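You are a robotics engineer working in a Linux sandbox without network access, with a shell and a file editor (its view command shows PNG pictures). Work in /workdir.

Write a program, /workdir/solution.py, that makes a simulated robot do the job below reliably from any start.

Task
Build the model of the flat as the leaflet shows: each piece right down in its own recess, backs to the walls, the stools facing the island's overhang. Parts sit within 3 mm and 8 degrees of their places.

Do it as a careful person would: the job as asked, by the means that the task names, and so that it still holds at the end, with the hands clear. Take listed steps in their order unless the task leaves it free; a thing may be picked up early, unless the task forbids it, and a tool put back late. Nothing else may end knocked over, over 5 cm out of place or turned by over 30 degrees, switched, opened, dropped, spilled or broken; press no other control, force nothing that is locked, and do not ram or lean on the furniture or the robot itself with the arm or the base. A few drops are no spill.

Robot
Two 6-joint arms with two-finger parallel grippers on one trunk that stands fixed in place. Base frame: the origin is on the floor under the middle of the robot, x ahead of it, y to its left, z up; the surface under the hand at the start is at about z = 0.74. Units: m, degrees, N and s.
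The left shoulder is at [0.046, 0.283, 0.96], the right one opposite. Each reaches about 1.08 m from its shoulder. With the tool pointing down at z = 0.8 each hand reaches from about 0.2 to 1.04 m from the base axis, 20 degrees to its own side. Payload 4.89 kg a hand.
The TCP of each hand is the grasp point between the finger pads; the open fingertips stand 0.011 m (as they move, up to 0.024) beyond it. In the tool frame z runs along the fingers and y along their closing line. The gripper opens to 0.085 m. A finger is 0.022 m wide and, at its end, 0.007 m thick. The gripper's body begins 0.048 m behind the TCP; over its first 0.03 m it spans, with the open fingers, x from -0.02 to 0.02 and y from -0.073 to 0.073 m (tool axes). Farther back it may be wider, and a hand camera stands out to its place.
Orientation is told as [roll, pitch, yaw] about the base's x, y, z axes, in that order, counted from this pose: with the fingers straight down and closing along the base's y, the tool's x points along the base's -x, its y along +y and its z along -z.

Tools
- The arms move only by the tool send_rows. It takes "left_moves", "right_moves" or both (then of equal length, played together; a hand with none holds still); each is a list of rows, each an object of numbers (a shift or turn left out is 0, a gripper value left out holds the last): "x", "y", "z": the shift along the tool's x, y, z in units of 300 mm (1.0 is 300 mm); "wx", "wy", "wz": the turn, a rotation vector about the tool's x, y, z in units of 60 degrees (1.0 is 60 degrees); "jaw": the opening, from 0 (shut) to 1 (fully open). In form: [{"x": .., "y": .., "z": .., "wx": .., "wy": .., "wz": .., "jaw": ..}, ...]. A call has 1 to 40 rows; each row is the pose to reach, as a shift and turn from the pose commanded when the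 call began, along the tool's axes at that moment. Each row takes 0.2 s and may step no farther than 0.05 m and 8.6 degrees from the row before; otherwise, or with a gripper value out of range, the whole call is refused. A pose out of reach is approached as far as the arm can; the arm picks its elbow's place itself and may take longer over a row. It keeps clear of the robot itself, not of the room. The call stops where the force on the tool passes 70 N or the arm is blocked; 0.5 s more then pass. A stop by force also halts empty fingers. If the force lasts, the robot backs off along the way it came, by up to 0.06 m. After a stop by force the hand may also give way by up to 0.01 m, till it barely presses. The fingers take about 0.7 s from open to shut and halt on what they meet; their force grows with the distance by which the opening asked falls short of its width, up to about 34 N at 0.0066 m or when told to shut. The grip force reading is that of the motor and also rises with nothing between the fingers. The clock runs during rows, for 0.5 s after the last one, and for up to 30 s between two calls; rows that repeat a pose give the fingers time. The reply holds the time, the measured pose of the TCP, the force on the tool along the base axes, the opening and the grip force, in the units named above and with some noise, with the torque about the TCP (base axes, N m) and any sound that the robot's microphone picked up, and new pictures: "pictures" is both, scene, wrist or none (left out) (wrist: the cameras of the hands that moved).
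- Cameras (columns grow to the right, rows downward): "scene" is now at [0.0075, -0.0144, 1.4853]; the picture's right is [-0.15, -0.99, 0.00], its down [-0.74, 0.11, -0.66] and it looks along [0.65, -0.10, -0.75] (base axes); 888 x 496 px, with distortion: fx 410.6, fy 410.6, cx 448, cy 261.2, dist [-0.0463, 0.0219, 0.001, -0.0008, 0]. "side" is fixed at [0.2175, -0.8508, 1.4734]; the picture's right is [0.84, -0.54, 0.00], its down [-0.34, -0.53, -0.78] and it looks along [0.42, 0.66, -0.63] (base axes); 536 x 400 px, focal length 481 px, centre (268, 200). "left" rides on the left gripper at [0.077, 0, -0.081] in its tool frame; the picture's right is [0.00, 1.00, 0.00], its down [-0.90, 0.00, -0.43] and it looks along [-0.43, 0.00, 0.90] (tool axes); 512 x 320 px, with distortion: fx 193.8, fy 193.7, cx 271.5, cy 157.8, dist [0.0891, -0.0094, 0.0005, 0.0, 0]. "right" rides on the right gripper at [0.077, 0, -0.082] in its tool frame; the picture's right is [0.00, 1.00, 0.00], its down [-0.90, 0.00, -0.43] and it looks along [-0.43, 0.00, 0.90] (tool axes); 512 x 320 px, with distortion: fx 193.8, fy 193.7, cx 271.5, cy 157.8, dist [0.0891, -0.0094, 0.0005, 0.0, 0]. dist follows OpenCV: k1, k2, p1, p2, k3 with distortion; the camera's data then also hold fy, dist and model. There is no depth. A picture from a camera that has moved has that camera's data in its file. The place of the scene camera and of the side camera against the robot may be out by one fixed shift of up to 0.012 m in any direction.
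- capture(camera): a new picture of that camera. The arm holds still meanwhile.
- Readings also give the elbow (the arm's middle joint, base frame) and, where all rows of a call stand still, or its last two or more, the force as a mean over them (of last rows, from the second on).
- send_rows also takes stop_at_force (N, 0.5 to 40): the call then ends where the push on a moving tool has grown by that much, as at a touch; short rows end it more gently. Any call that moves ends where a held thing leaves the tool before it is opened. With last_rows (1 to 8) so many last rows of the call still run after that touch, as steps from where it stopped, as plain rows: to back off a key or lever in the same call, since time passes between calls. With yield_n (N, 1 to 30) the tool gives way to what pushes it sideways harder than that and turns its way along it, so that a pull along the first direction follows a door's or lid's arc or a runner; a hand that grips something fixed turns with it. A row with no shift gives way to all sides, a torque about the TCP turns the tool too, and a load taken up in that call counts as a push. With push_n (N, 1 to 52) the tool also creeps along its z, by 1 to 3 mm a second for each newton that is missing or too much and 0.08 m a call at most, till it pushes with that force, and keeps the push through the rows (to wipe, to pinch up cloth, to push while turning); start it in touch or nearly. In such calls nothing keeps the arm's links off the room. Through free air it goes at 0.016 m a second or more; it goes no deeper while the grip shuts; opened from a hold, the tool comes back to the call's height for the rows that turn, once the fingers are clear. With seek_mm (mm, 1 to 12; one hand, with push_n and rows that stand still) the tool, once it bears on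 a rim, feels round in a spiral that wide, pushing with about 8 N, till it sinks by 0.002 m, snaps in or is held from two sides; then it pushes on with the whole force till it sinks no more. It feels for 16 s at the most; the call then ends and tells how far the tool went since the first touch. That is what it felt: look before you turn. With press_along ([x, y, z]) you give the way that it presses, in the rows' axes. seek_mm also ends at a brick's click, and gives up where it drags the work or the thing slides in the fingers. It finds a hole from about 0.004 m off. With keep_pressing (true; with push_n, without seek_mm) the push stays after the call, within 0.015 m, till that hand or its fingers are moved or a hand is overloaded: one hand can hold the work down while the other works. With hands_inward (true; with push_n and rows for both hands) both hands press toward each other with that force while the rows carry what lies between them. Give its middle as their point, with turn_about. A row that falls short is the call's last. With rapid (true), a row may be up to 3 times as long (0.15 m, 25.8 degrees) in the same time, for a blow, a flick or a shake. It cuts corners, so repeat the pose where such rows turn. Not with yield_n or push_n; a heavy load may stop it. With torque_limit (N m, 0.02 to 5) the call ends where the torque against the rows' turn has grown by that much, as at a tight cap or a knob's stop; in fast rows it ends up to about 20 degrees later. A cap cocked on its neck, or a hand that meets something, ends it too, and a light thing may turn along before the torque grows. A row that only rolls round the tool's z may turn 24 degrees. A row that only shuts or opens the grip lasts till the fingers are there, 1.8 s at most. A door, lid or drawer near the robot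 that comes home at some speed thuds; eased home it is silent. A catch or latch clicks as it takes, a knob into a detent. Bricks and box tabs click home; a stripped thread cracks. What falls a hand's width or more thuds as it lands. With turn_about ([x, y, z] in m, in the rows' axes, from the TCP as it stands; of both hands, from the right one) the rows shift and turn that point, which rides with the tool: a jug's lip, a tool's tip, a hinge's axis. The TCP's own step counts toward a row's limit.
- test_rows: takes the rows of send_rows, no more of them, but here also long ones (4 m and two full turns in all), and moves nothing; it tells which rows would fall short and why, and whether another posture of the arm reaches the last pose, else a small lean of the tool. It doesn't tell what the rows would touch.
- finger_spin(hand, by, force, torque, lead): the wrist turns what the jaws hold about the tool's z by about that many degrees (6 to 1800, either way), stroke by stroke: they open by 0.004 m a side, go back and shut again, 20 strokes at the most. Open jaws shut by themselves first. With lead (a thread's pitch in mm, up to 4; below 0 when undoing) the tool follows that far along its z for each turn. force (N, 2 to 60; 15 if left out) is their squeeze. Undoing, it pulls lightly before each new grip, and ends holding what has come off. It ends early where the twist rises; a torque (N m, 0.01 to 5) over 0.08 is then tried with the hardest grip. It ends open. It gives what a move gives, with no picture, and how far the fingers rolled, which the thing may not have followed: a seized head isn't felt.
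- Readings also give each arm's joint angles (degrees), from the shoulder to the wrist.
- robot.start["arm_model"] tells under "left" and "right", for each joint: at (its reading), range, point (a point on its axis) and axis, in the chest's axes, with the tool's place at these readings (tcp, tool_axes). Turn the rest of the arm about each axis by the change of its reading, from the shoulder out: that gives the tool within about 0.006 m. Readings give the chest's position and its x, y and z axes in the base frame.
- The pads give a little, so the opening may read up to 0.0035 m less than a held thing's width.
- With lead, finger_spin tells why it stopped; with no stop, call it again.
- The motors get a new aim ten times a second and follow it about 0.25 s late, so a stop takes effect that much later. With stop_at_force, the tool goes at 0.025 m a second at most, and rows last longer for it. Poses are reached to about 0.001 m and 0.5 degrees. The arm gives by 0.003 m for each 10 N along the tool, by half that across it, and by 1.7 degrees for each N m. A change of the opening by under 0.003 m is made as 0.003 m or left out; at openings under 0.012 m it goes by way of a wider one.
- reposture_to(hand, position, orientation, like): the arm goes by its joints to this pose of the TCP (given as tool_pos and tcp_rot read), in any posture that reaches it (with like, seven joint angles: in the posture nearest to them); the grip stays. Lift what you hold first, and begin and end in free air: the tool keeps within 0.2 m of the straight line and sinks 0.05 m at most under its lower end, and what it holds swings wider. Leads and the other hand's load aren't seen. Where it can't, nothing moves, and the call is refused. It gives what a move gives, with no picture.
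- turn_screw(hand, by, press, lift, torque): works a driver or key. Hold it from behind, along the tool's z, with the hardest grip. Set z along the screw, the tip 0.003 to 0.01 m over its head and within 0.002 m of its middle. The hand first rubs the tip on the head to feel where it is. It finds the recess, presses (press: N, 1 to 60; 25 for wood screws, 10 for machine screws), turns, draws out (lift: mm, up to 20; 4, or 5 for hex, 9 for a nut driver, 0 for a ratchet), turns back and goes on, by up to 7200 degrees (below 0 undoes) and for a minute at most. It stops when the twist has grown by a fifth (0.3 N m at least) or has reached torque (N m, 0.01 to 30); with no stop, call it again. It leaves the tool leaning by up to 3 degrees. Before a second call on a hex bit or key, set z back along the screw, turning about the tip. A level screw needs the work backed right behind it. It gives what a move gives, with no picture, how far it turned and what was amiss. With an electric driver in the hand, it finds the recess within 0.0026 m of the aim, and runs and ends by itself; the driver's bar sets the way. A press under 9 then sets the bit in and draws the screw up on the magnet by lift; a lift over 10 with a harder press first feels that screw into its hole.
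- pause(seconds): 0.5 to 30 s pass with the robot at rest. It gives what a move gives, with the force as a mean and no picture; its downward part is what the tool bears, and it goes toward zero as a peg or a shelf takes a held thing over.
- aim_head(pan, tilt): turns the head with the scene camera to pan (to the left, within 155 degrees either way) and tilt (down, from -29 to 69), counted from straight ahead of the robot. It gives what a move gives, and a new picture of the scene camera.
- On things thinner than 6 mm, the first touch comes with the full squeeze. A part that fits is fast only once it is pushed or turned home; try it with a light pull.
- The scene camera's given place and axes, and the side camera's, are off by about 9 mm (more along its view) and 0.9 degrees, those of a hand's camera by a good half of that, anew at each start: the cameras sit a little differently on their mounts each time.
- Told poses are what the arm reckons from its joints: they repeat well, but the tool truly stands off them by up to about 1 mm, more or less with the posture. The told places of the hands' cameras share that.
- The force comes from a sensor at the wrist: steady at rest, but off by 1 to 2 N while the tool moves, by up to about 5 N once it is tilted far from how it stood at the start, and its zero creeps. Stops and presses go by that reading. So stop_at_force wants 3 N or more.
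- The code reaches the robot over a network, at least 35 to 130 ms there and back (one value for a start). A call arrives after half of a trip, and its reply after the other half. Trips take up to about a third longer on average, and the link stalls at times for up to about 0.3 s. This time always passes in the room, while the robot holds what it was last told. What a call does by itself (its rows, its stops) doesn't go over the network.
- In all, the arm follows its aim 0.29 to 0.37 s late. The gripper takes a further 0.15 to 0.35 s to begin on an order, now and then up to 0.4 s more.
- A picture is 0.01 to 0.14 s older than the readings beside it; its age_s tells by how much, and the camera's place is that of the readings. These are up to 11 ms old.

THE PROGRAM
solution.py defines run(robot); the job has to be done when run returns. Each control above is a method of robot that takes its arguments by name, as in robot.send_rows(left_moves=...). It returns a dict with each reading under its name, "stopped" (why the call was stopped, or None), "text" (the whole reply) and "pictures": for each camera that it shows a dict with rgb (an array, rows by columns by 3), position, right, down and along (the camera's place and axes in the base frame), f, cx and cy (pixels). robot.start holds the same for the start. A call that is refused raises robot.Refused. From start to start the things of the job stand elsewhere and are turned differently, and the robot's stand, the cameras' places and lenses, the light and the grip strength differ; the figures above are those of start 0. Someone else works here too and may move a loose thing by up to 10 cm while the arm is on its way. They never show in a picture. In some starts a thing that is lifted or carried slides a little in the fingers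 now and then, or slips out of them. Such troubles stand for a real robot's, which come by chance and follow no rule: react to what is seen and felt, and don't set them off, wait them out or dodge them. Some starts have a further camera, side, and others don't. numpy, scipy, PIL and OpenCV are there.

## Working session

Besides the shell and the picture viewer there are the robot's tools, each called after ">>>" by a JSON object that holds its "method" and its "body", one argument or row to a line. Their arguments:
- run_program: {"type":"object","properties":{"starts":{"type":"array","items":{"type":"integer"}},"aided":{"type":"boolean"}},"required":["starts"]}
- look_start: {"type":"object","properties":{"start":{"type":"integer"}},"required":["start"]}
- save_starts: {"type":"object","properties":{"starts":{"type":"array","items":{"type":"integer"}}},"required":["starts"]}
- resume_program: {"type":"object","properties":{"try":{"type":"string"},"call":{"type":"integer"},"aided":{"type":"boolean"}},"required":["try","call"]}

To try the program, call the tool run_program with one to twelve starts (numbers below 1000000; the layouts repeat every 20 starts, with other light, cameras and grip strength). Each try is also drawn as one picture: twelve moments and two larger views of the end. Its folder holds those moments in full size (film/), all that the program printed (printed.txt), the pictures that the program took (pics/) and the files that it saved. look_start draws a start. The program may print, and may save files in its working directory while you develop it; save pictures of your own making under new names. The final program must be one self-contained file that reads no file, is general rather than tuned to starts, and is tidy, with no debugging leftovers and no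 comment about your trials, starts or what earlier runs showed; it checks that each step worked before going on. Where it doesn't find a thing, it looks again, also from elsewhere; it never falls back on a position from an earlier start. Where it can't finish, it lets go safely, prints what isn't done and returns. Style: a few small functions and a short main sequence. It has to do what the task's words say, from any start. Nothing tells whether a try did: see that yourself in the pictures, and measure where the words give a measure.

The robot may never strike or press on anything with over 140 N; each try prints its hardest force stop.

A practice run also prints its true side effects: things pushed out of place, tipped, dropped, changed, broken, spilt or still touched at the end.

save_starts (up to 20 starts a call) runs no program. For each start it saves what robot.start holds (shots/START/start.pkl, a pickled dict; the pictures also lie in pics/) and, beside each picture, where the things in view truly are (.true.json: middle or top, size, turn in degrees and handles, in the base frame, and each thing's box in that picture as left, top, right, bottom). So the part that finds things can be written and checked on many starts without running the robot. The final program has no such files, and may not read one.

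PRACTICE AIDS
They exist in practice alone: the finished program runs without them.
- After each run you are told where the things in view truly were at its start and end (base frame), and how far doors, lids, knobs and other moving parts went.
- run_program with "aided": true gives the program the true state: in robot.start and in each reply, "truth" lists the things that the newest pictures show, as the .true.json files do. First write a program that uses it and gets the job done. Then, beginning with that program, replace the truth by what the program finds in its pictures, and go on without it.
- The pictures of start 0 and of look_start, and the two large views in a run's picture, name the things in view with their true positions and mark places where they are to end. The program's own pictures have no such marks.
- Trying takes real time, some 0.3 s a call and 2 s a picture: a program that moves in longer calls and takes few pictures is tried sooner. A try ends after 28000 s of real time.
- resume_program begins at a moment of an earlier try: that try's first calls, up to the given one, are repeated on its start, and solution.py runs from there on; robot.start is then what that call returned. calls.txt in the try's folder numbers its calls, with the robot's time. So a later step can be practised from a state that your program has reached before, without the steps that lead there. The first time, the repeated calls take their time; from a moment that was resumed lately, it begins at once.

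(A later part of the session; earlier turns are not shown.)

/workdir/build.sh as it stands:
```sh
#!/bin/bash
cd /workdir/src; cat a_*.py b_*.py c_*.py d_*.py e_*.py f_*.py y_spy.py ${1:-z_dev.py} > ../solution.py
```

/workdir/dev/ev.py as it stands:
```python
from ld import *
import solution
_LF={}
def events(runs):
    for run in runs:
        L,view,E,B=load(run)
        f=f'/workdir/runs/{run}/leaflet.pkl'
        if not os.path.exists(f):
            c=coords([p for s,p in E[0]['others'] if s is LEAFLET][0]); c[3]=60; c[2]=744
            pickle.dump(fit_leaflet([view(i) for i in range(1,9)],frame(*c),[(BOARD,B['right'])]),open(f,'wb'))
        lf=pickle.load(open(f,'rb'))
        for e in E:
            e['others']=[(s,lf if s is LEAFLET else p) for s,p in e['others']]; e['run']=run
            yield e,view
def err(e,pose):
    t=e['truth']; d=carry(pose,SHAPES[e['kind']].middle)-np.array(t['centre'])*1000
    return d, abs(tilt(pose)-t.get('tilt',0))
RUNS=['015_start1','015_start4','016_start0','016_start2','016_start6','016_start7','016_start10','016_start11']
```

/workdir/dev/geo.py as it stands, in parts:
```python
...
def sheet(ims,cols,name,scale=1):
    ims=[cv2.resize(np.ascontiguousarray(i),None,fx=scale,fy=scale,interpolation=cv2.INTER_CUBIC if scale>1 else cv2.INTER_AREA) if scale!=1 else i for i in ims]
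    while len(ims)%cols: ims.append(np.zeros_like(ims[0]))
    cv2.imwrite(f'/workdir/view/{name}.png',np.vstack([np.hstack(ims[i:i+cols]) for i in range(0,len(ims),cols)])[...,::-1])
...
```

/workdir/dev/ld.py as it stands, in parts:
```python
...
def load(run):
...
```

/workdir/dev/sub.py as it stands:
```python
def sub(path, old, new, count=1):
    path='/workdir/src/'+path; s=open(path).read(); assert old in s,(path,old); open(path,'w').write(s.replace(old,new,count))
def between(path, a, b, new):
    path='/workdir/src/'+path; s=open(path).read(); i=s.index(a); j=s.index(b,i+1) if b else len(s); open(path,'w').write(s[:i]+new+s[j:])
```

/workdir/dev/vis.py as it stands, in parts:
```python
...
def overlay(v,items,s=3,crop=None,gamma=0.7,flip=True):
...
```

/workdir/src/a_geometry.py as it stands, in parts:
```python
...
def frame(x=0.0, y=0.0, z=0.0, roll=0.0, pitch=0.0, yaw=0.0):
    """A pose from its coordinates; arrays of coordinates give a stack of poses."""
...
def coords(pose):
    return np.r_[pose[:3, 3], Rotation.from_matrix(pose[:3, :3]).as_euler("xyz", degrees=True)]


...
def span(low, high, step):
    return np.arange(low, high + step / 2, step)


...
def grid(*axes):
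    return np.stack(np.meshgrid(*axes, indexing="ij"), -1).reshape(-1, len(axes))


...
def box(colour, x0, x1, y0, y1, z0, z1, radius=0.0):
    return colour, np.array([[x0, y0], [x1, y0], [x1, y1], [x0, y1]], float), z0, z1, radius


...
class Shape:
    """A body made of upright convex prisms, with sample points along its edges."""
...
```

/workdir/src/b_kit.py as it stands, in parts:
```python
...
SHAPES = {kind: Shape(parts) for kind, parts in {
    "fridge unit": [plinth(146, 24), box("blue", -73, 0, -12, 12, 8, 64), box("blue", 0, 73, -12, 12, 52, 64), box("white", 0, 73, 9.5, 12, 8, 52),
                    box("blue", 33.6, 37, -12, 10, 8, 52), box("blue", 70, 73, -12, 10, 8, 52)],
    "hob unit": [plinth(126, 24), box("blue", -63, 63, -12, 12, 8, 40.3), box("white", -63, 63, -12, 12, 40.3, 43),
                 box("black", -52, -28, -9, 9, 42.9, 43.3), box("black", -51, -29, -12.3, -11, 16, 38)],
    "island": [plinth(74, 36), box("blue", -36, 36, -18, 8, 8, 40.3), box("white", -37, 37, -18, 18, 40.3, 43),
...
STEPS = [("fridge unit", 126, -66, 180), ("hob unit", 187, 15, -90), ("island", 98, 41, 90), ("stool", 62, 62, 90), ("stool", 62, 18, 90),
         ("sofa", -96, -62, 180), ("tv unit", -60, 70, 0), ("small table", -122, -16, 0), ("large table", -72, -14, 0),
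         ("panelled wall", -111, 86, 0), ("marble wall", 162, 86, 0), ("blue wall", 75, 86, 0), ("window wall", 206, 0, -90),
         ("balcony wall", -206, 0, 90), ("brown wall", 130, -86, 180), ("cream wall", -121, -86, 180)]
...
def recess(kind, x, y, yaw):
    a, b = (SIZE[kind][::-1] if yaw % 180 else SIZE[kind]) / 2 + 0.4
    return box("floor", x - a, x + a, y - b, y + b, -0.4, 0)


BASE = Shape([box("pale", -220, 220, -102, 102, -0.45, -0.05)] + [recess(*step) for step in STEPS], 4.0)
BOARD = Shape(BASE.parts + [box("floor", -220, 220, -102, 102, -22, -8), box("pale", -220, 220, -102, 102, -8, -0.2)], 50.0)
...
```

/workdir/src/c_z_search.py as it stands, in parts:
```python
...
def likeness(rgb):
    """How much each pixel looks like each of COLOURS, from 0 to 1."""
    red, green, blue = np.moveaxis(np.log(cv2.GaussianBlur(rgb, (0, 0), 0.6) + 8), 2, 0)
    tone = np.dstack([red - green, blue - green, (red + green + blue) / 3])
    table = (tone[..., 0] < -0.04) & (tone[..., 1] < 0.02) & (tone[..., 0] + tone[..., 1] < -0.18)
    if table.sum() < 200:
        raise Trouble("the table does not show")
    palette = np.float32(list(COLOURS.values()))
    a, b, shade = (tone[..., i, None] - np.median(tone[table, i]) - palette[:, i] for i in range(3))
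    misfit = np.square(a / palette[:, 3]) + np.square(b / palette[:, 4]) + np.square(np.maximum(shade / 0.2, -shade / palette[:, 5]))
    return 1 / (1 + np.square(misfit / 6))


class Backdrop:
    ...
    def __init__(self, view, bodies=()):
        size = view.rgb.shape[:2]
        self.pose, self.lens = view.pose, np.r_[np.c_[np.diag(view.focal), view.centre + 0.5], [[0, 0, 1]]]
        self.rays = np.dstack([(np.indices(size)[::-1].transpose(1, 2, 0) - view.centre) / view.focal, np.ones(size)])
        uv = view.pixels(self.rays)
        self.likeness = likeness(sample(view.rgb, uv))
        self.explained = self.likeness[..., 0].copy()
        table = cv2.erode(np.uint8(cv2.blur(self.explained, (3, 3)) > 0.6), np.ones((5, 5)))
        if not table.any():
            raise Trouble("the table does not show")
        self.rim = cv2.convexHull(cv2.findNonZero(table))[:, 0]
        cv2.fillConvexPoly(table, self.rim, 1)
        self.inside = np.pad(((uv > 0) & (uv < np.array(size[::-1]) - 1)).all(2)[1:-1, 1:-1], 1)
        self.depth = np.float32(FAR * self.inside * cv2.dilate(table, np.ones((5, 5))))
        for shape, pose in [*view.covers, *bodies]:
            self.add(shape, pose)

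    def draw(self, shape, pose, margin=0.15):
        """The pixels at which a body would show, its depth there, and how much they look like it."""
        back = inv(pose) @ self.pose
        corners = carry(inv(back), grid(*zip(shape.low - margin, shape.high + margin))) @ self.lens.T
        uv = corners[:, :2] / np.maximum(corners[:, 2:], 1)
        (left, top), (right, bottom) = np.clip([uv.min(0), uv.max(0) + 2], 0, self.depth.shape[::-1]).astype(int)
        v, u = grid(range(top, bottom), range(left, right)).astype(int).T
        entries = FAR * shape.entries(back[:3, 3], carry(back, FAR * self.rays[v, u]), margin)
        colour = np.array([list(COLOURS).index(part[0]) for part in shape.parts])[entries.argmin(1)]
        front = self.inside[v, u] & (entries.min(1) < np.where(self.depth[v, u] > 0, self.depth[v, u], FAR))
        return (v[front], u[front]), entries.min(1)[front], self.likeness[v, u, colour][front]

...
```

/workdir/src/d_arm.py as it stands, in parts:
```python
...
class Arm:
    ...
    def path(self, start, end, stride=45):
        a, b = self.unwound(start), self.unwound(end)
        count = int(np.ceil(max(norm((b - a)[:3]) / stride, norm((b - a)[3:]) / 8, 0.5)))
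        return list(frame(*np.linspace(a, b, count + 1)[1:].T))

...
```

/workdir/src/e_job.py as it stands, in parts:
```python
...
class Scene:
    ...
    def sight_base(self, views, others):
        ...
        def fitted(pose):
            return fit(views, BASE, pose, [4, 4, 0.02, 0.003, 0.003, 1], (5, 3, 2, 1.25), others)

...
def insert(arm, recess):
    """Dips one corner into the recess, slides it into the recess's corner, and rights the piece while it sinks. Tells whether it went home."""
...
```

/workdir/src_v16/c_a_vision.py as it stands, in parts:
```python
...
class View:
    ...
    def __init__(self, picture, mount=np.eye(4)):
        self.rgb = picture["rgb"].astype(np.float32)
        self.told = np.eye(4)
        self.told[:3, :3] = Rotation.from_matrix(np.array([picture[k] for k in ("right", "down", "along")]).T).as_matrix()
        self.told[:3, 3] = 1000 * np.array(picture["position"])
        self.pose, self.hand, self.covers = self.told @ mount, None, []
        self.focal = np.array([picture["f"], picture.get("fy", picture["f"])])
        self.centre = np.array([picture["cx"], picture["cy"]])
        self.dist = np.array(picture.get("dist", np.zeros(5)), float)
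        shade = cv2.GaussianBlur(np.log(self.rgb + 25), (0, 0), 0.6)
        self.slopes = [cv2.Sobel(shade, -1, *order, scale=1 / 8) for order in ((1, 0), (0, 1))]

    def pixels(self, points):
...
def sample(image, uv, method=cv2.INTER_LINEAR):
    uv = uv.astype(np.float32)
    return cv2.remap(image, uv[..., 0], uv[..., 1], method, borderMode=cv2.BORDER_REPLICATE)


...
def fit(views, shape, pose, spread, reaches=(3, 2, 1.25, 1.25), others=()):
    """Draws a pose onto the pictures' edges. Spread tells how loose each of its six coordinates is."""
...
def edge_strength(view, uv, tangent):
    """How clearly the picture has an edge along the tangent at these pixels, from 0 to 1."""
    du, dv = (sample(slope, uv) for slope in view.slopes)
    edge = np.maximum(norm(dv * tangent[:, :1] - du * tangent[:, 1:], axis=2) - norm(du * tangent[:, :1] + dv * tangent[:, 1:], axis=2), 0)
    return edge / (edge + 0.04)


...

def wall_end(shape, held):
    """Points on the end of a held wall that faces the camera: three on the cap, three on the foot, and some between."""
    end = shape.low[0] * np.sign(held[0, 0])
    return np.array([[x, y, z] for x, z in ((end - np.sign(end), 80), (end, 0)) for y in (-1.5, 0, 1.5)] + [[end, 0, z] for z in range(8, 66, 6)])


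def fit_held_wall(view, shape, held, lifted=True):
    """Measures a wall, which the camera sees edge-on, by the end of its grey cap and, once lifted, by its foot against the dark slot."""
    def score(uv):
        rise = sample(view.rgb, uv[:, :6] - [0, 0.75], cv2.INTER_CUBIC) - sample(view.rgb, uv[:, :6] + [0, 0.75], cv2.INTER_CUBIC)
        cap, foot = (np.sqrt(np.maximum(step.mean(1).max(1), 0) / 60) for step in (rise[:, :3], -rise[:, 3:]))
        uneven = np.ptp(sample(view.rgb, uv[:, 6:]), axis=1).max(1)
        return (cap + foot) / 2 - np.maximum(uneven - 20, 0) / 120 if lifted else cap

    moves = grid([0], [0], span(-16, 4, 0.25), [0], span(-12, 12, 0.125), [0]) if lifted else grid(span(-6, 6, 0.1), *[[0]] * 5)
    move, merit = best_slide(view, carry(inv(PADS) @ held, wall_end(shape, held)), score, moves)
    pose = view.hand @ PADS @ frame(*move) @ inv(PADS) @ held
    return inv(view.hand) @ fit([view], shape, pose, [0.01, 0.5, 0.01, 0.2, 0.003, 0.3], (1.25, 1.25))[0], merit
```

```bash
cd /workdir; cat > /tmp/t.py <<'E'
from ev import *
np.set_printoptions(precision=2,suppress=True,linewidth=200)
NEW=Shape([box("pale", -220, 220, -102, 102, -8, -0.05), box("floor", -220, 220, -102, 102, -22, -8)]+BASE.parts[1:],4.0)
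for run in sys.argv[1:]:
    R=[]
    for e,view in events([run]):
        if not e['placed']: continue
        L=load.L if hasattr(load,'L') else None
        base=e['others'][-1][1]; oth=e['others'][:-1]+[(SHAPES[e['kind']],e['pose'])]; V=[view(i) for i in e['pics']]
        if not R: ref=base
        row=[]
        for sh in (BASE,NEW):
            for off in ((0,0),(3,2),(-3,-2)):
                p,a=fit(V,sh,ref@frame(*off),[4, 4, 0.02, 0.003, 0.003, 1], (5, 3, 2, 1.25),oth); row.append(np.r_[coords(inv(ref)@p)[[0,1,5]],a])
        R.append(row); row=np.array(row)
        if np.abs(row[:,:2]-np.median(row[:,:2],0)).max()>1: print(run,e['pics'][1],e['kind'],'old',row[:3,[0,1,3]].ravel(),'new',row[3:,[0,1,3]].ravel())
    R=np.array(R); print(run,len(R),'median new-old',np.median(R[:,3]-R[:,0],0),'agree',np.median(R[:,0,3]).round(2),np.median(R[:,3,3]).round(2),R[:,3,3].min().round(2),'step noise old',np.median(np.abs(np.diff(R[:,0,:3],axis=0)),0),'new',np.median(np.abs(np.diff(R[:,3,:3],axis=0)),0))
E
export OMP_NUM_THREADS=1; timeout 550 dev/go 018_start15 018_start16 018_start19 < /tmp/t.py > /tmp/o1 & timeout 550 dev/go 018_start21 018_start24 < /tmp/t.py; wait; cat /tmp/o1
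```

```text
018_start21 118 blue wall old [-0.17  0.59  0.7  -0.09  0.61  0.7  -0.72  0.47  0.73] new [-0.93 -1.31  0.59 -0.89 -1.27  0.6  -0.94 -1.29  0.59]
018_start21 120 marble wall old [-1.87 -0.45  0.5  -1.55 -0.41  0.49 -2.8  -0.24  0.48] new [-3.31 -1.26  0.54 -0.34 -1.22  0.51 -3.33 -1.27  0.53]
018_start21 21 median new-old [ 0.    0.    0.   -0.07] agree 0.79 0.69 0.54 step noise old [0.45 0.51 0.12] new [0.42 0.49 0.09]
018_start24 25 median new-old [ 0.01  0.    0.   -0.05] agree 0.87 0.82 0.7 step noise old [0.28 0.21 0.03] new [0.29 0.37 0.05]
018_start15 155 window wall old [0.48 0.18 0.78 0.5  0.19 0.78 0.47 0.17 0.78] new [-0.55  0.37  0.74 -0.43  0.36  0.74 -1.69  0.37  0.67]
018_start15 175 panelled wall old [-1.05  1.08  0.78  0.15  1.02  0.66 -1.25  1.08  0.77] new [-0.84  0.17  0.71  0.17  0.14  0.65 -1.35  0.17  0.71]
018_start15 24 median new-old [ 0.    0.   -0.02 -0.06] agree 0.87 0.84 0.61 step noise old [0.25 0.2  0.04] new [0.25 0.32 0.04]
018_start16 31 median new-old [ 0.01 -0.07  0.   -0.06] agree 0.87 0.84 0.67 step noise old [0.22 0.12 0.04] new [0.3  0.27 0.07]
018_start19 151 window wall old [ 1.68 -0.4   0.65  1.76 -0.39  0.65  1.64 -0.4   0.65] new [-0.23 -0.34  0.71 -0.21 -0.35  0.71 -0.24 -0.35  0.71]
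018_start19 178 balcony wall old [-2.5   2.18  0.6   0.32  1.76  0.7  -4.16  1.61  0.62] new [0.42 1.8  0.75 0.43 1.81 0.75 0.41 1.78 0.75]
018_start19 24 median new-old [ 0.    0.01 -0.01 -0.02] agree 0.8 0.79 0.66 step noise old [0.47 0.41 0.11] new [0.32 0.46 0.05]
```

```bash
cd /workdir; dev/nt 018_start21 0 100 | grep -E "mount|align"; dev/nt 018_start21 840 925 | cut -c1-120; dev/go <<'E'
L,view,E,B=load('018_start21'); ims=[]
NEW=Shape([box("pale", -220, 220, -102, 102, -8, -0.05), box("floor", -220, 220, -102, 102, -22, -8)]+BASE.parts[1:],4.0)
for p in (120,):
    e=[e for e in E if e['pics'][1]==p][0]; base=e['others'][-1][1]
    oth=e['others'][:-1]+[(SHAPES[e['kind']],e['pose'])]
    for i in e['pics']:
        ims.append(overlay(view(i),[(NEW,base,oth,(255,0,0)),(SHAPES[e['kind']],e['pose'],e['others'],(0,0,255))],3))
geo.sheet(ims,1,'b')
E
```

```text
p4  26.7 mount left [-3.3 -2.6 4.2 0.1 -0.4 0.3] [ 679. -103.1 761.4 -0. 0. -91. ] 0.99
p4  26.7 align left [-77. 0.2 82.2 154.6 -0. 89.9] [-0.7 0.1 -0.2]
p8  49.1 mount right [ 8.3 6. -7.4 -0.2 -0.2 -0.3] [ 680.2 -102.3 761.3 -0. 0. -91. ] 0.83
p8  49.1 align right [-76.8 -0. 81.8 154.5 -0. 89.9] [ 0.5 1.1 -0.3]
p112  845.8 locate blue wall [589.9 256.1 752. 0. -0. -89.9] m0.79 a0.80 g0.75
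p112  845.8 truth [-0.1 1.1 0.1] yaw 0 tilt 0 0
p112  845.8 seat [430.9 183.7 1.4]
p112  845.8 grip blue wall right [ -0. -0. -84.7 0. 0. -180. ] 22.0
p113  852.8 track [ 0.5 -0.2 0. 0.3 0. -0.5] m0.65 a0.79
p113  859.3 shut 8.1 [-0.9 0.3 -0.2]
p114  859.3 gripped [ 0.5 -0.3 -84.5 0. 0. 179.8] [ 1.3 -0.3 -0. ] 0.67
p115  874.9 held [ 0.1 -0.2 -1.2 0.1 0.4 -0.1] 0.71
p115  874.9 base [ 680.1 -101.2 -91. ] 0.94
p116  880.7 held [ 0.1 -0.2 -1.2 0.1 0.4 -0.1] 1.0
p116  880.7 base [ 680. -101. -91.] 0.96
p116  885.0 stop stopped in row 13 (right hand): force [0.7, -1.0, 0.9]
p116  885.0 touch -1.7 -1.0
p116  891.0 stop stopped in row 8 (right hand): force [0.6, -0.6, 1.2]
p116  891.0 down -8.7
p118  904.2 base [ 680.9 -102.5 -91. ] 0.63
p118  904.2 locate blue wall [ 764.7 -181. 754. -0. 0. -90.5] m0.79 a0.68 g0.38
p118  904.2 truth [ 0.7 -1. 0.1] yaw 1 tilt 0 0
p118  904.2 seat [2. 1.1 0.6]
p120  914.6 base [ 680.3 -101.6 -90.4] 0.59
p120  914.6 locate marble wall [ 763.8 -266.1 754. 0. 0. -90.6] m0.89 a0.79 g0.38
p120  914.6 truth [0.8 0.9 0.1] yaw -180 tilt 0 0
p120  914.6 seat [1.9 1.5 0.6]
```

View /workdir/view/b.png

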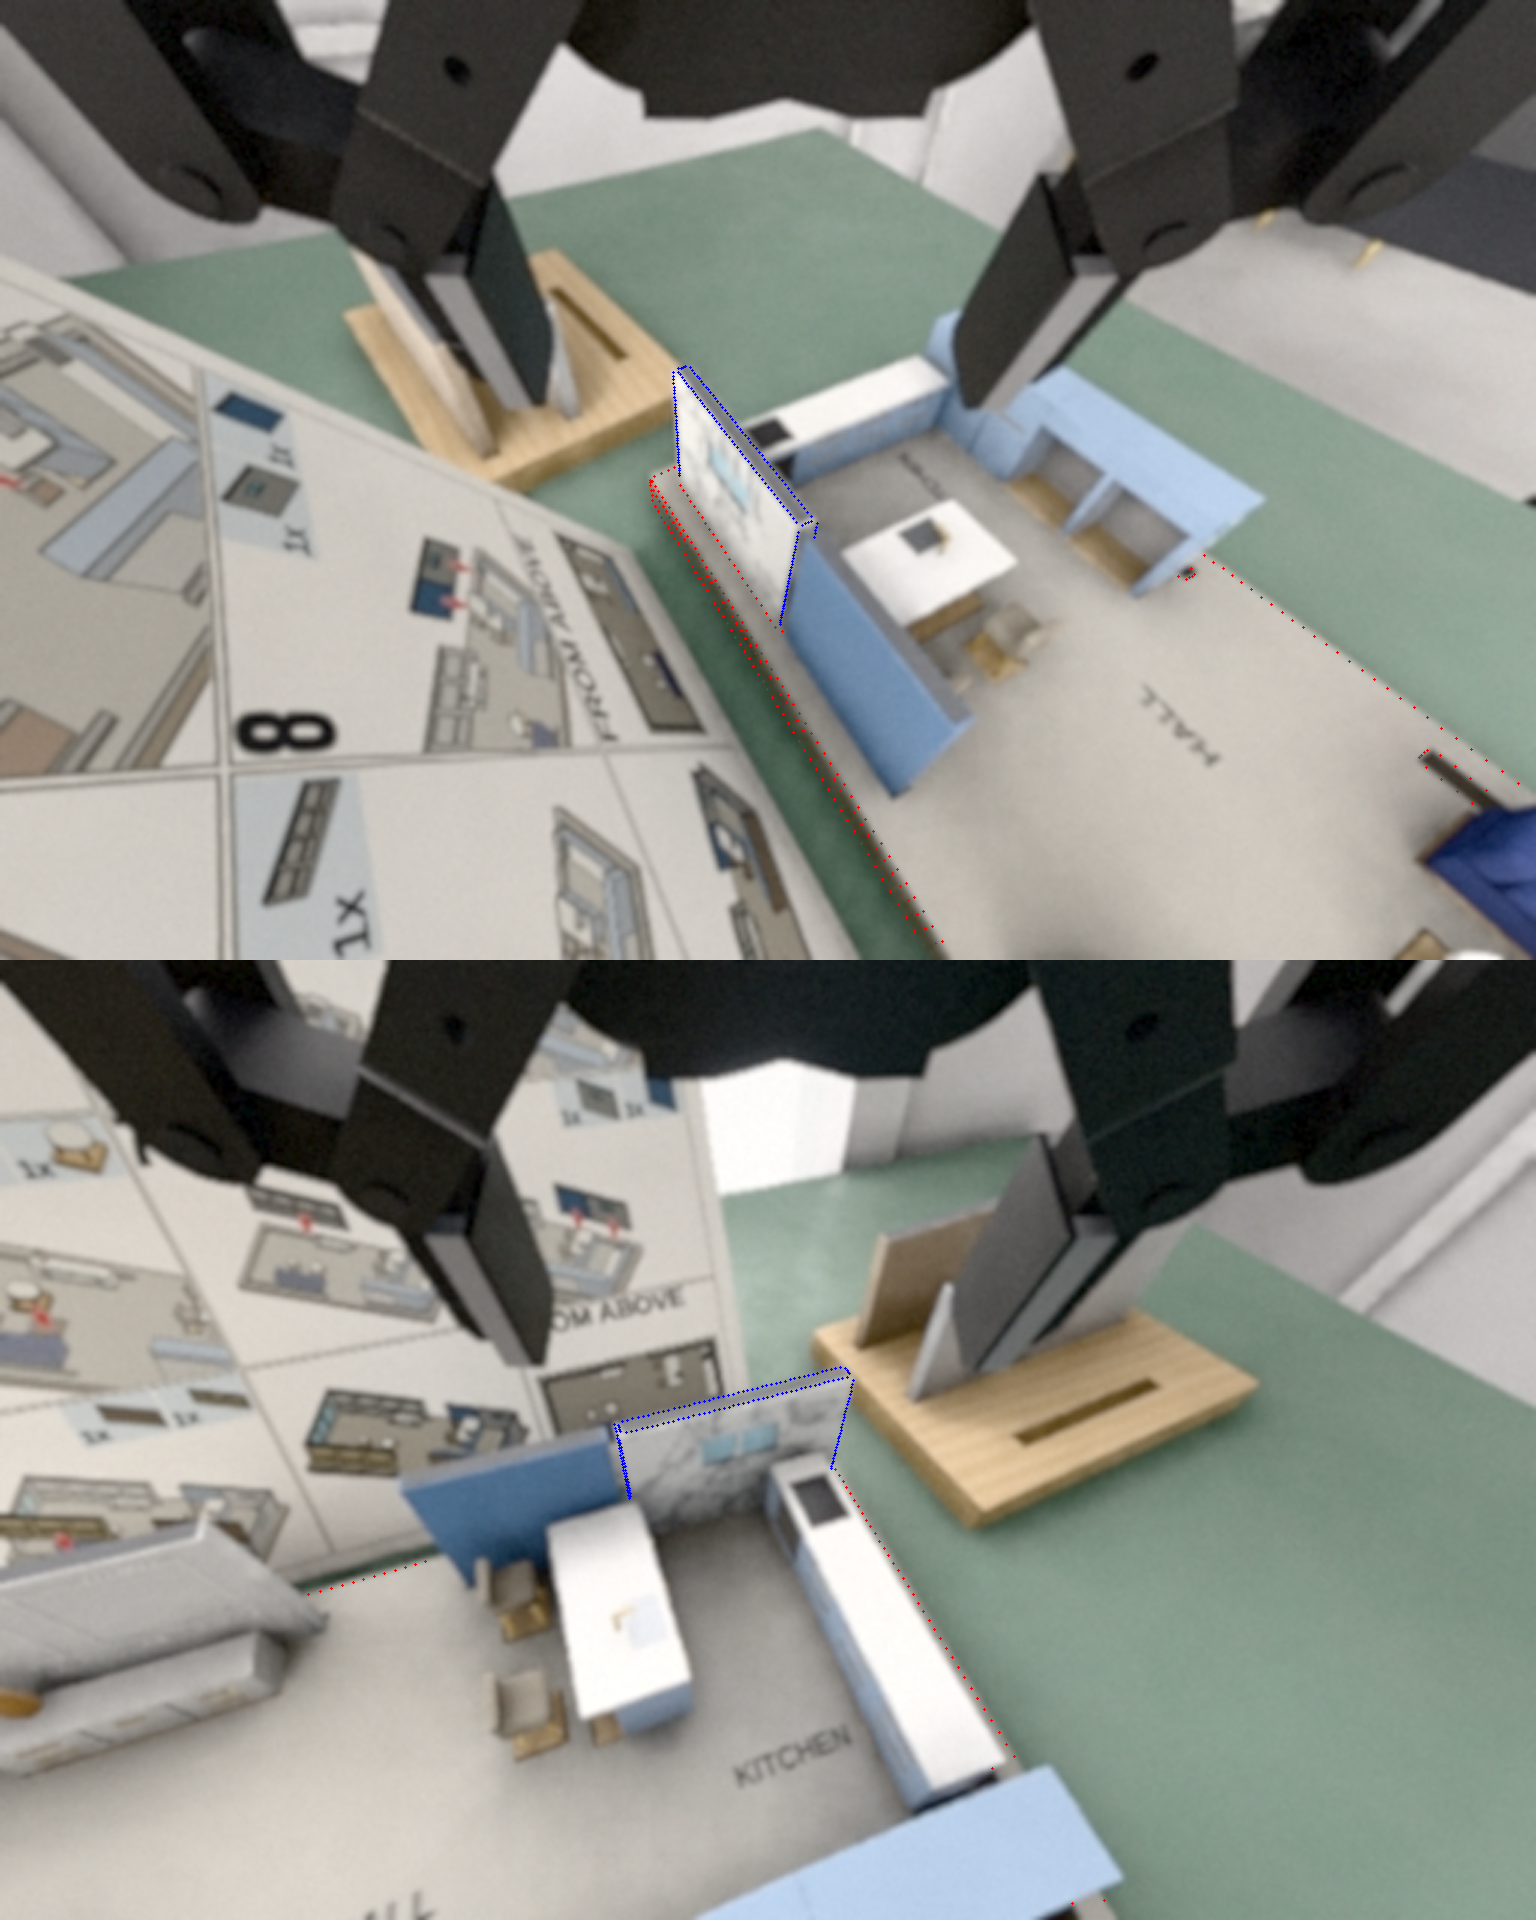

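```bash
cd /workdir; dev/go <<'E'
L,view,E,B=load('018_start16'); ims=[]
for p in (172,176,177,178,179,180):
    ims.append(overlay(view(p),[],2,(0,320,130,400)))
    print(p,[(t['centre'],t['yaw'],t.get('tilt')) for t in L[p]['truth'] if 'balc' in t['name'] or 'panel' in t['name'] or 'cream' in t['name']],L[p]['state']['right_tool_pos'],L[p]['state']['right_tcp_rot'])
geo.sheet(ims,3,'b')
E
```

```text
172 [([0.562, 0.115, 0.89], 177.0, 1), ([0.643, 0.013, 0.794], 87.0, 0), ([0.472, 0.032, 0.794], -93.0, 0)] [0.5306, 0.117, 0.9348] [0.0, 0.1, -3.1]
176 [([0.562, 0.113, 0.794], 177.0, 0), ([0.643, 0.013, 0.794], 87.0, 0), ([0.472, 0.032, 0.794], -93.0, 0)] [0.5303, 0.115, 0.8681] [-0.2, -0.2, -3.8]
177 [([0.562, 0.113, 0.794], 177.0, 0), ([0.643, 0.013, 0.794], 87.0, 0), ([0.472, 0.032, 0.794], -93.0, 0)] [0.5296, 0.1141, 0.8395] [-0.2, 0.4, -3.7]
178 [([0.566, 0.117, 0.891], 177.0, 1), ([0.643, 0.013, 0.794], 87.0, 0), ([0.472, 0.032, 0.794], -93.0, 0)] [0.5337, 0.1177, 0.9357] [0.0, -0.3, -3.3]
179 [([0.575, 0.112, 0.842], 177.0, 22), ([0.65, 0.012, 0.794], 87.0, 12), ([0.472, 0.032, 0.794], -93.0, 0)] [0.5299, 0.1137, 0.8711] [0.1, -11.2, -3.2]
180 [([0.576, 0.116, 0.819], -180.0, 21), ([0.648, 0.013, 0.794], 87.0, 9), ([0.472, 0.032, 0.794], -93.0, 0)] [0.5047, 0.0656, 0.9381] [-0.1, -14.0, 40.0]
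```

View /workdir/view/b.png

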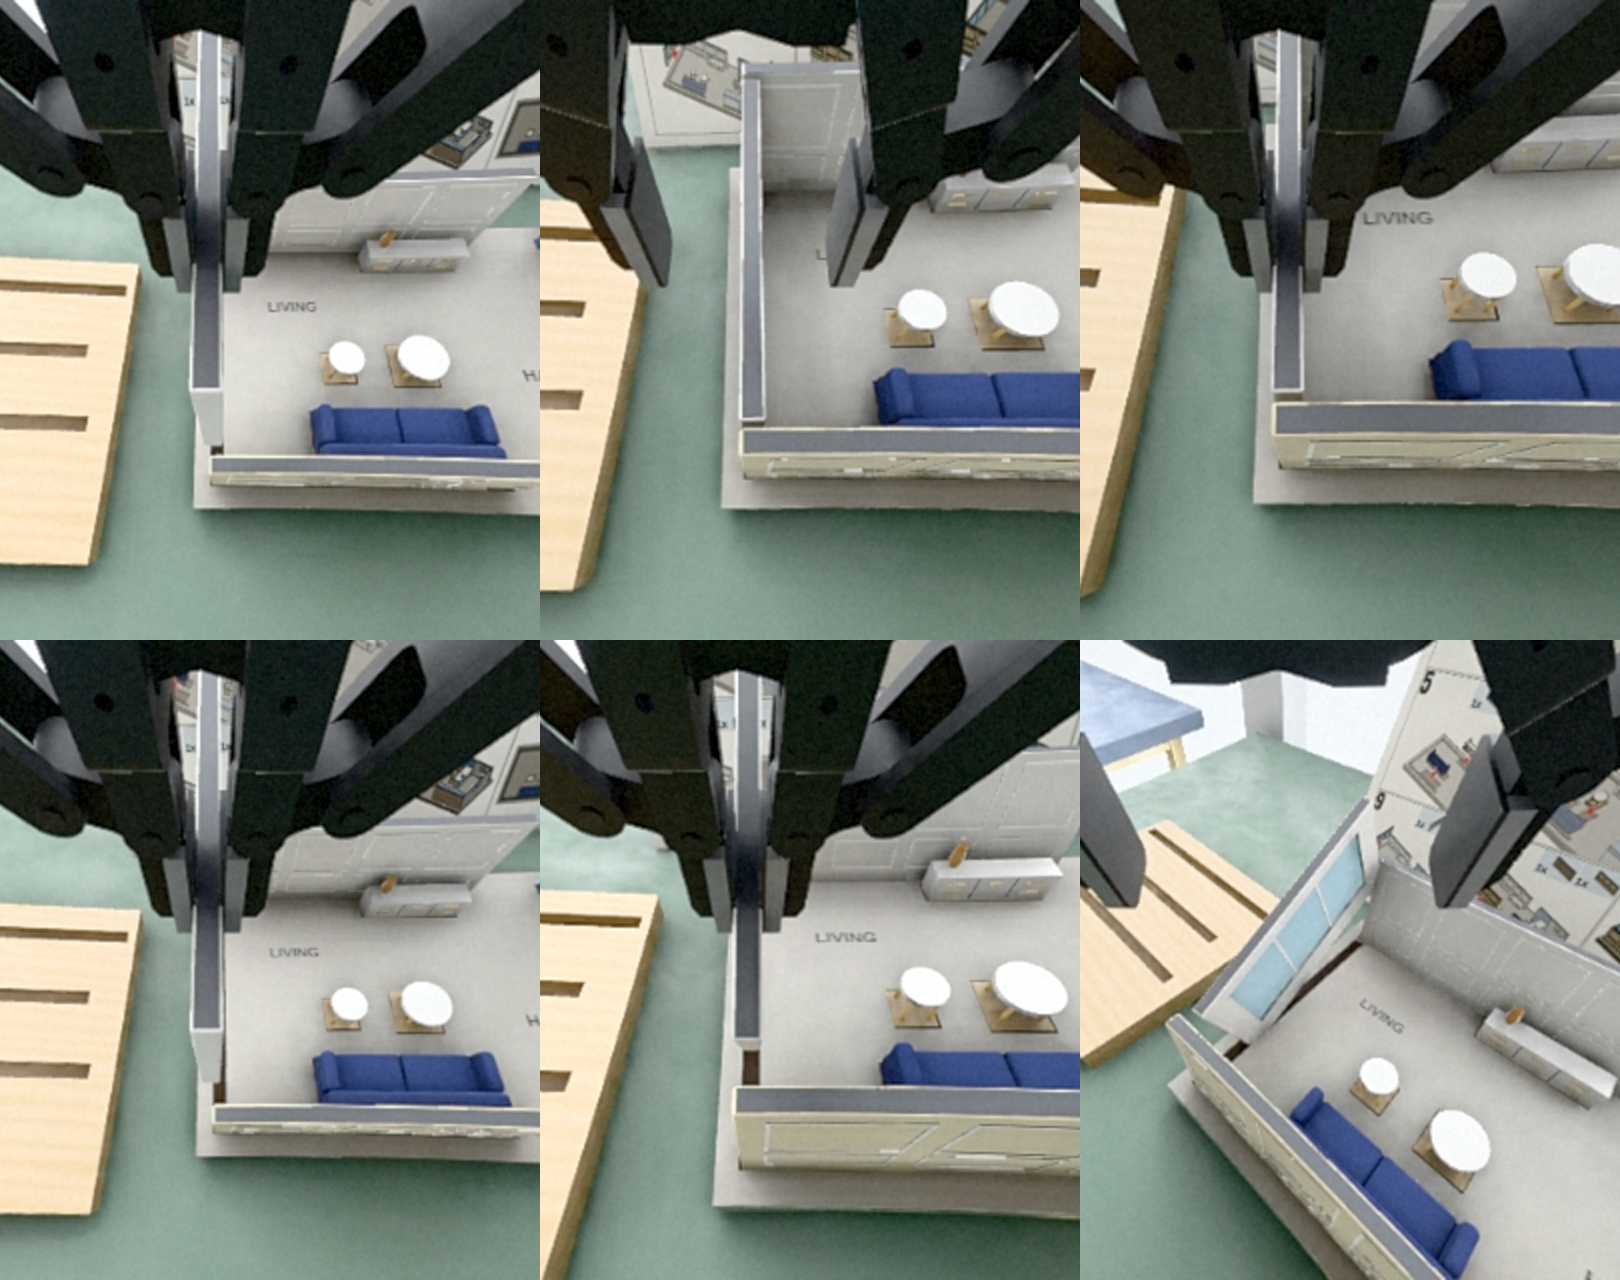

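```bash
cd /workdir; cp -r src src_v17; python - <<'E'
import sys; sys.path.insert(0,'dev')
from sub import *
# base shapes
between('b_kit.py','BASE = Shape(','RACKS =','''RECESSES = [recess(*step) for step in STEPS]
BASE = Shape([box("pale", -220, 220, -102, 102, -0.45, -0.05), *RECESSES], 4.0)
BOARD = Shape([box("pale", -220, 220, -102, 102, -8, -0.05), box("floor", -220, 220, -102, 102, -22, -8), *RECESSES], 4.0)
''')
sub('e_job.py','return fit(views, BASE, pose, [4, 4, 0.02','return fit(views, BOARD, pose, [4, 4, 0.02')
# memory
sub('c_a_vision.py','''        shade = cv2.GaussianBlur(np.log(self.rgb + 25), (0, 0), 0.6)
        self.slopes = [cv2.Sobel(shade, -1, *order, scale=1 / 8) for order in ((1, 0), (0, 1))]
''','')
sub('c_a_vision.py','''    du, dv = (sample(slope, uv) for slope in view.slopes)
''','''    shade = cv2.GaussianBlur(np.log(view.rgb + 25), (0, 0), 0.6)
    du, dv = (sample(cv2.Sobel(shade, -1, *order, scale=1 / 8), uv) for order in ((1, 0), (0, 1)))
''')
sub('c_z_search.py','''    misfit = np.square(a / palette[:, 3])''','''    a[(a < 0) & (rgb[..., :1] > 247)] = 0  # overexposed red may truly be redder
    misfit = np.square(a / palette[:, 3])''')
sub('c_z_search.py','return 1 / (1 + np.square(misfit / 6))','return np.float16(1 / (1 + np.square(misfit / 6)))')
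sub('c_z_search.py','self.rays = np.dstack([(np.indices(size)[::-1].transpose(1, 2, 0) - view.centre) / view.focal, np.ones(size)])','self.rays = np.float32(np.dstack([(np.indices(size)[::-1].transpose(1, 2, 0) - view.centre) / view.focal, np.ones(size)]))')
sub('c_z_search.py','self.explained = self.likeness[..., 0].copy()','self.explained = np.float32(self.likeness[..., 0])')
sub('c_z_search.py','entries.min(1)[front], self.likeness[v, u, colour][front]','entries.min(1)[front], np.float32(self.likeness[v, u, colour][front])')
# cap
between('c_a_vision.py','def wall_end(','    moves = grid([0], [0], span(-16','''def wall_end(shape, held):
    """Points at the end of a held wall that faces the camera: across the cap, across the foot, along the cap, and down the end."""
    side = np.sign(held[0, 0])
    across = [[x, y, z] for x, z in ((-1, 80), (0, 0)) for y in (-1.5, 0, 1.5)]
    points = np.array(across + [[x, 0, 80] for x in span(-9, -2, 1)] + [[0, 0, z] for z in range(8, 66, 6)])
    return (points + [shape.high[0], 0, 0]) * [-side, 1, 1]


def fit_held_wall(view, shape, held, lifted=True):
    """Measures a wall, which the camera sees edge-on, by the end of its grey cap and, once lifted, by its foot against the dark slot."""
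    def score(uv):
        def uneven(uv):
            return np.maximum(np.ptp(sample(view.rgb, uv), axis=1).max(1) - 20, 0) / 120

        rise = sample(view.rgb, uv[:, :6] - [0, 0.75], cv2.INTER_CUBIC) - sample(view.rgb, uv[:, :6] + [0, 0.75], cv2.INTER_CUBIC)
        cap, foot = (np.sqrt(np.maximum(step.mean(1).max(1), 0) / 60) for step in (rise[:, :3], -rise[:, 3:]))
        cap -= uneven(uv[:, 6:14])
        return (cap + foot) / 2 - uneven(uv[:, 14:]) if lifted else cap

''')
E
grep -n "end - np.sign" src_v17/c_a_vision.py; for r in runs/01[5-8]_*; do grep -A12 -E "grip .* wall" $r/notes.txt | grep gripped | sed 's/.*\] \[//; s/\]//' | awk '{printf "%s(%s) ", $1,$4}'; echo $r; done
```

```text
147:    return np.array([[x, y, z] for x, z in ((end - np.sign(end), 80), (end, 0)) for y in (-1.5, 0, 1.5)] + [[end, 0, z] for z in range(8, 66, 6)])
0.9(1.66) 0.1(1.56) -0.1(1.34) 0.1(0.79) -1.3(0.86) -0.4(0.84) 0.1(0.8) -0.8(0.99) 0.1(0.76) 0.2(0.79) 0.8(0.78) 0.2(0.89) -0.2(0.87) 0.(0.85) -0.5(1.21) 0.5(1.64) 0.4(1.55) 0.(1.12) -0.(0.97) -0.7(0.93) -0.1(1.05) 0.1(0.91) -1.2(0.72) 0.4(0.91) -0.4(1.03) 0.4(0.86) 0.3(1.46) -0.7(1.72) -1.1(1.42) -1.6(1.44) -1.(1.74) runs/015_start1
0.2(1.05) -0.1(1.35) -0.6(0.88) -0.4(1.07) 0.2(1.3) 0.5(1.0) -0.6(0.89) 0.3(0.79) 0.(1.18) 0.5(1.17) runs/015_start4
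-0.2(1.21) -0.6(1.5) 0.5(1.58) 1.1(0.79) 0.9(1.25) 0.2(1.15) -0.(1.4) 0.1(1.07) 0.1(1.48) runs/016_start0
-1.6(1.36) 0.(0.19) 0.5(0.18) -2.6(0.18) 0.1(1.33) 0.6(1.47) 0.1(0.9) 0.3(0.77) 0.6(1.2) -0.1(1.02) 0.(1.14) -0.9(1.33) -1.2(1.49) runs/016_start10
-2.6(1.5) -0.4(1.41) -0.3(1.24) 0.(0.87) 0.3(0.83) -0.3(0.97) -1.4(1.04) -0.2(1.45) -0.8(1.49) -0.2(0.75) -0.(1.06) -0.1(1.38) -0.3(1.45) runs/016_start11
-0.1(1.54) -0.1(1.41) 0.(1.47) -0.4(1.43) 0.3(0.92) -0.6(0.83) -0.3(1.26) 0.2(1.46) -1.1(1.47) runs/016_start2
runs/016_start3
runs/016_start5
-0.4(1.47) 0.1(1.45) 0.2(0.89) -0.2(1.21) -0.2(0.99) -2.(1.23) 0.1(1.44) 0.3(1.01) -0.3(1.44) 0.5(1.26) runs/016_start6
-0.1(1.56) -0.7(1.77) 0.2(1.43) -0.2(1.02) -0.2(0.96) -0.4(1.34) -0.(1.3) 0.5(1.39) 0.3(1.15) -0.4(1.27) 0.2(1.33) -1.(1.15) 0.3(1.26) -0.5(1.41) -0.4(1.56) 0.1(1.38) -0.5(1.53) 0.1(1.59) 0.(1.48) -0.6(1.38) 0.1(1.41) 0.2(1.44) -0.4(1.48) -0.1(1.45) -0.5(1.22) -0.(1.03) 0.6(1.36) 0.1(1.48) runs/016_start7
runs/017_start0
runs/018_start12
runs/018_start14
-2.(1.19) 0.3(1.21) 0.4(0.78) -0.3(0.82) 0.5(1.21) -1.4(0.71) 0.1(1.37) -3.(1.23) runs/018_start15
-0.7(1.18) 0.(1.47) 0.4(0.86) -0.5(1.2) -0.5(1.39) -0.1(1.44) -0.2(1.09) -0.5(1.35) 1.9(1.41) -2.9(1.49) 0.1(1.48) -0.8(1.43) runs/018_start16
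runs/018_start18
0.2(1.36) 0.7(1.31) 0.4(0.8) -0.6(1.13) -0.5(1.23) 0.2(1.15) -1.5(1.55) runs/018_start19
-0.3(1.07) 0.8(1.18) 1.3(0.67) -1.7(0.89) -0.2(1.12) -2.5(0.88) 0.2(1.08) runs/018_start21
-0.5(1.35) -0.1(1.55) 0.1(0.97) -0.7(1.25) -0.5(1.45) 0.(1.29) 0.3(1.43) 1.6(1.38) -2.9(1.45) runs/018_start24
runs/018_start26
runs/018_start27grep: runs/016_start3/notes.txt: No such file or directory
grep: runs/016_start5/notes.txt: No such file or directory
grep: runs/017_start0/notes.txt: No such file or directory
```

```bash
cd /workdir; ./build.sh; cat > dev/w4.py <<'E'
np.set_printoptions(precision=1,suppress=True,linewidth=200)
for run in sys.argv[1:]:
    L,view,E,B=load(run); kind=None
    for l in open(f'runs/{run}/notes.txt'):
        w=l.split()
        if w[0]=='pic': pic=int(w[1]); continue
        a=[np.array(x.split(),float) for x in re.findall(r'\[(.*?)\]',l)] if w[1] in('gripped','held') else None
        if w[1]=='grip': kind=w[2]+' '+w[3] if w[3]=='wall' else None; first=True
        if not kind: continue
        if w[1]=='gripped':
            held=frame(*a[0]); held[:3,3]-=a[1]; g,m=fit_held_wall(view(pic),SHAPES[kind],held,False); d=(g-held)[0,3]; old=a[1][0],w[-1]; gp=pic
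        if w[1]=='held' and first:
            first=False; h,m2=fit_held_wall(view(pic),SHAPES[kind],g); c=coords(h@inv(g))[[2,4]]
            if abs(d-old[0])>0.3 or abs(d)>1.4 or np.abs(c-a[0][[2,4]]).max()>0.8 or m2<0.6 or abs(c[0])>1.5: print(run,gp,kind,'old',*old,a[0][[2,4]],w[-1],'new',round(d,1),round(m,2),c,round(m2,2))
E
timeout 550 dev/go 018_start15 018_start16 018_start19 018_start21 018_start24 016_start0 016_start11 016_start10 016_start6 015_start4 < dev/w4.py
```

```text
018_start15 103 panelled wall old -2.0 1.19 [-1.3  0.8] 1.25 new -2.1 1.19 [-0.7  0.8] 1.27
018_start15 111 marble wall old 0.3 1.21 [-8.7  0.2] 1.34 new 0.3 1.21 [-9.   0.4] 1.34
018_start15 139 balcony wall old 0.5 1.21 [-1.8  4.3] 1.08 new 0.5 1.21 [-1.5  4.3] 1.08
018_start15 167 balcony wall old -3.0 1.23 [ 3.7 -1.7] 0.67 new 0.2 1.05 [-0.3  0.4] 1.11
018_start16 171 balcony wall old 1.9 1.41 [-0.8  0.5] 1.22 new 1.8 1.42 [-0.5  0.5] 1.22
018_start16 177 balcony wall old -2.9 1.49 [-4.7 10.4] 0.75 new 0.3 1.26 [ 0.2 -0.1] 0.98
018_start19 172 cream wall old -1.5 1.55 [-0.5  0.4] 1.64 new -1.6 1.55 [-0.3  0.4] 1.64
018_start21 106 marble wall old 0.8 1.18 [-1.5  0.5] 1.13 new 0.8 1.19 [-1.5  0.5] 1.14
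018_start21 124 window wall old -1.7 0.89 [-0.2  0.1] 0.85 new -1.7 0.86 [-0.   0.1] 0.84
018_start21 144 brown wall old -2.5 0.88 [0.3 0.1] 0.78 new -2.4 0.84 [0.  0.1] 0.78
018_start21 154 cream wall old 0.2 1.08 [-1.8  0.6] 1.07 new 0.2 1.12 [-1.5  0.6] 1.08
018_start24 167 balcony wall old 1.6 1.38 [-0.5  0.4] 1.26 new 1.6 1.38 [-0.5  0.4] 1.24
018_start24 173 balcony wall old -2.9 1.45 [ 3.7 -2.4] 0.45 new 1.2 1.21 [-0.5  0.5] 1.03
016_start10 156 panelled wall old 0.5 0.18 [-0.   1.1] 0.83 new 1.1 0.16 [-1.8  1.3] 0.83
016_start10 170 panelled wall old -2.6 0.18 [-4.  -2.9] 0.86 new 0.8 0.18 [-3.8  0.1] 0.92
016_start6 163 marble wall old 0.1 1.45 [-7.7 -0.1] 1.26 new 0.0 1.43 [-7.2 -0.1] 1.26
016_start6 307 blue wall old 0.2 0.89 [-3.3 -0. ] 0.98 new 0.1 0.88 [-3. -0.] 0.99
016_start6 381 balcony wall old -2.0 1.23 [0. 0.] 1.18 new -2.0 1.23 [0. 0.] 1.18
016_start6 395 balcony wall old 0.1 1.44 [-1.5  3.9] 1.29 new 0.1 1.44 [-1.5  3.9] 1.28
```

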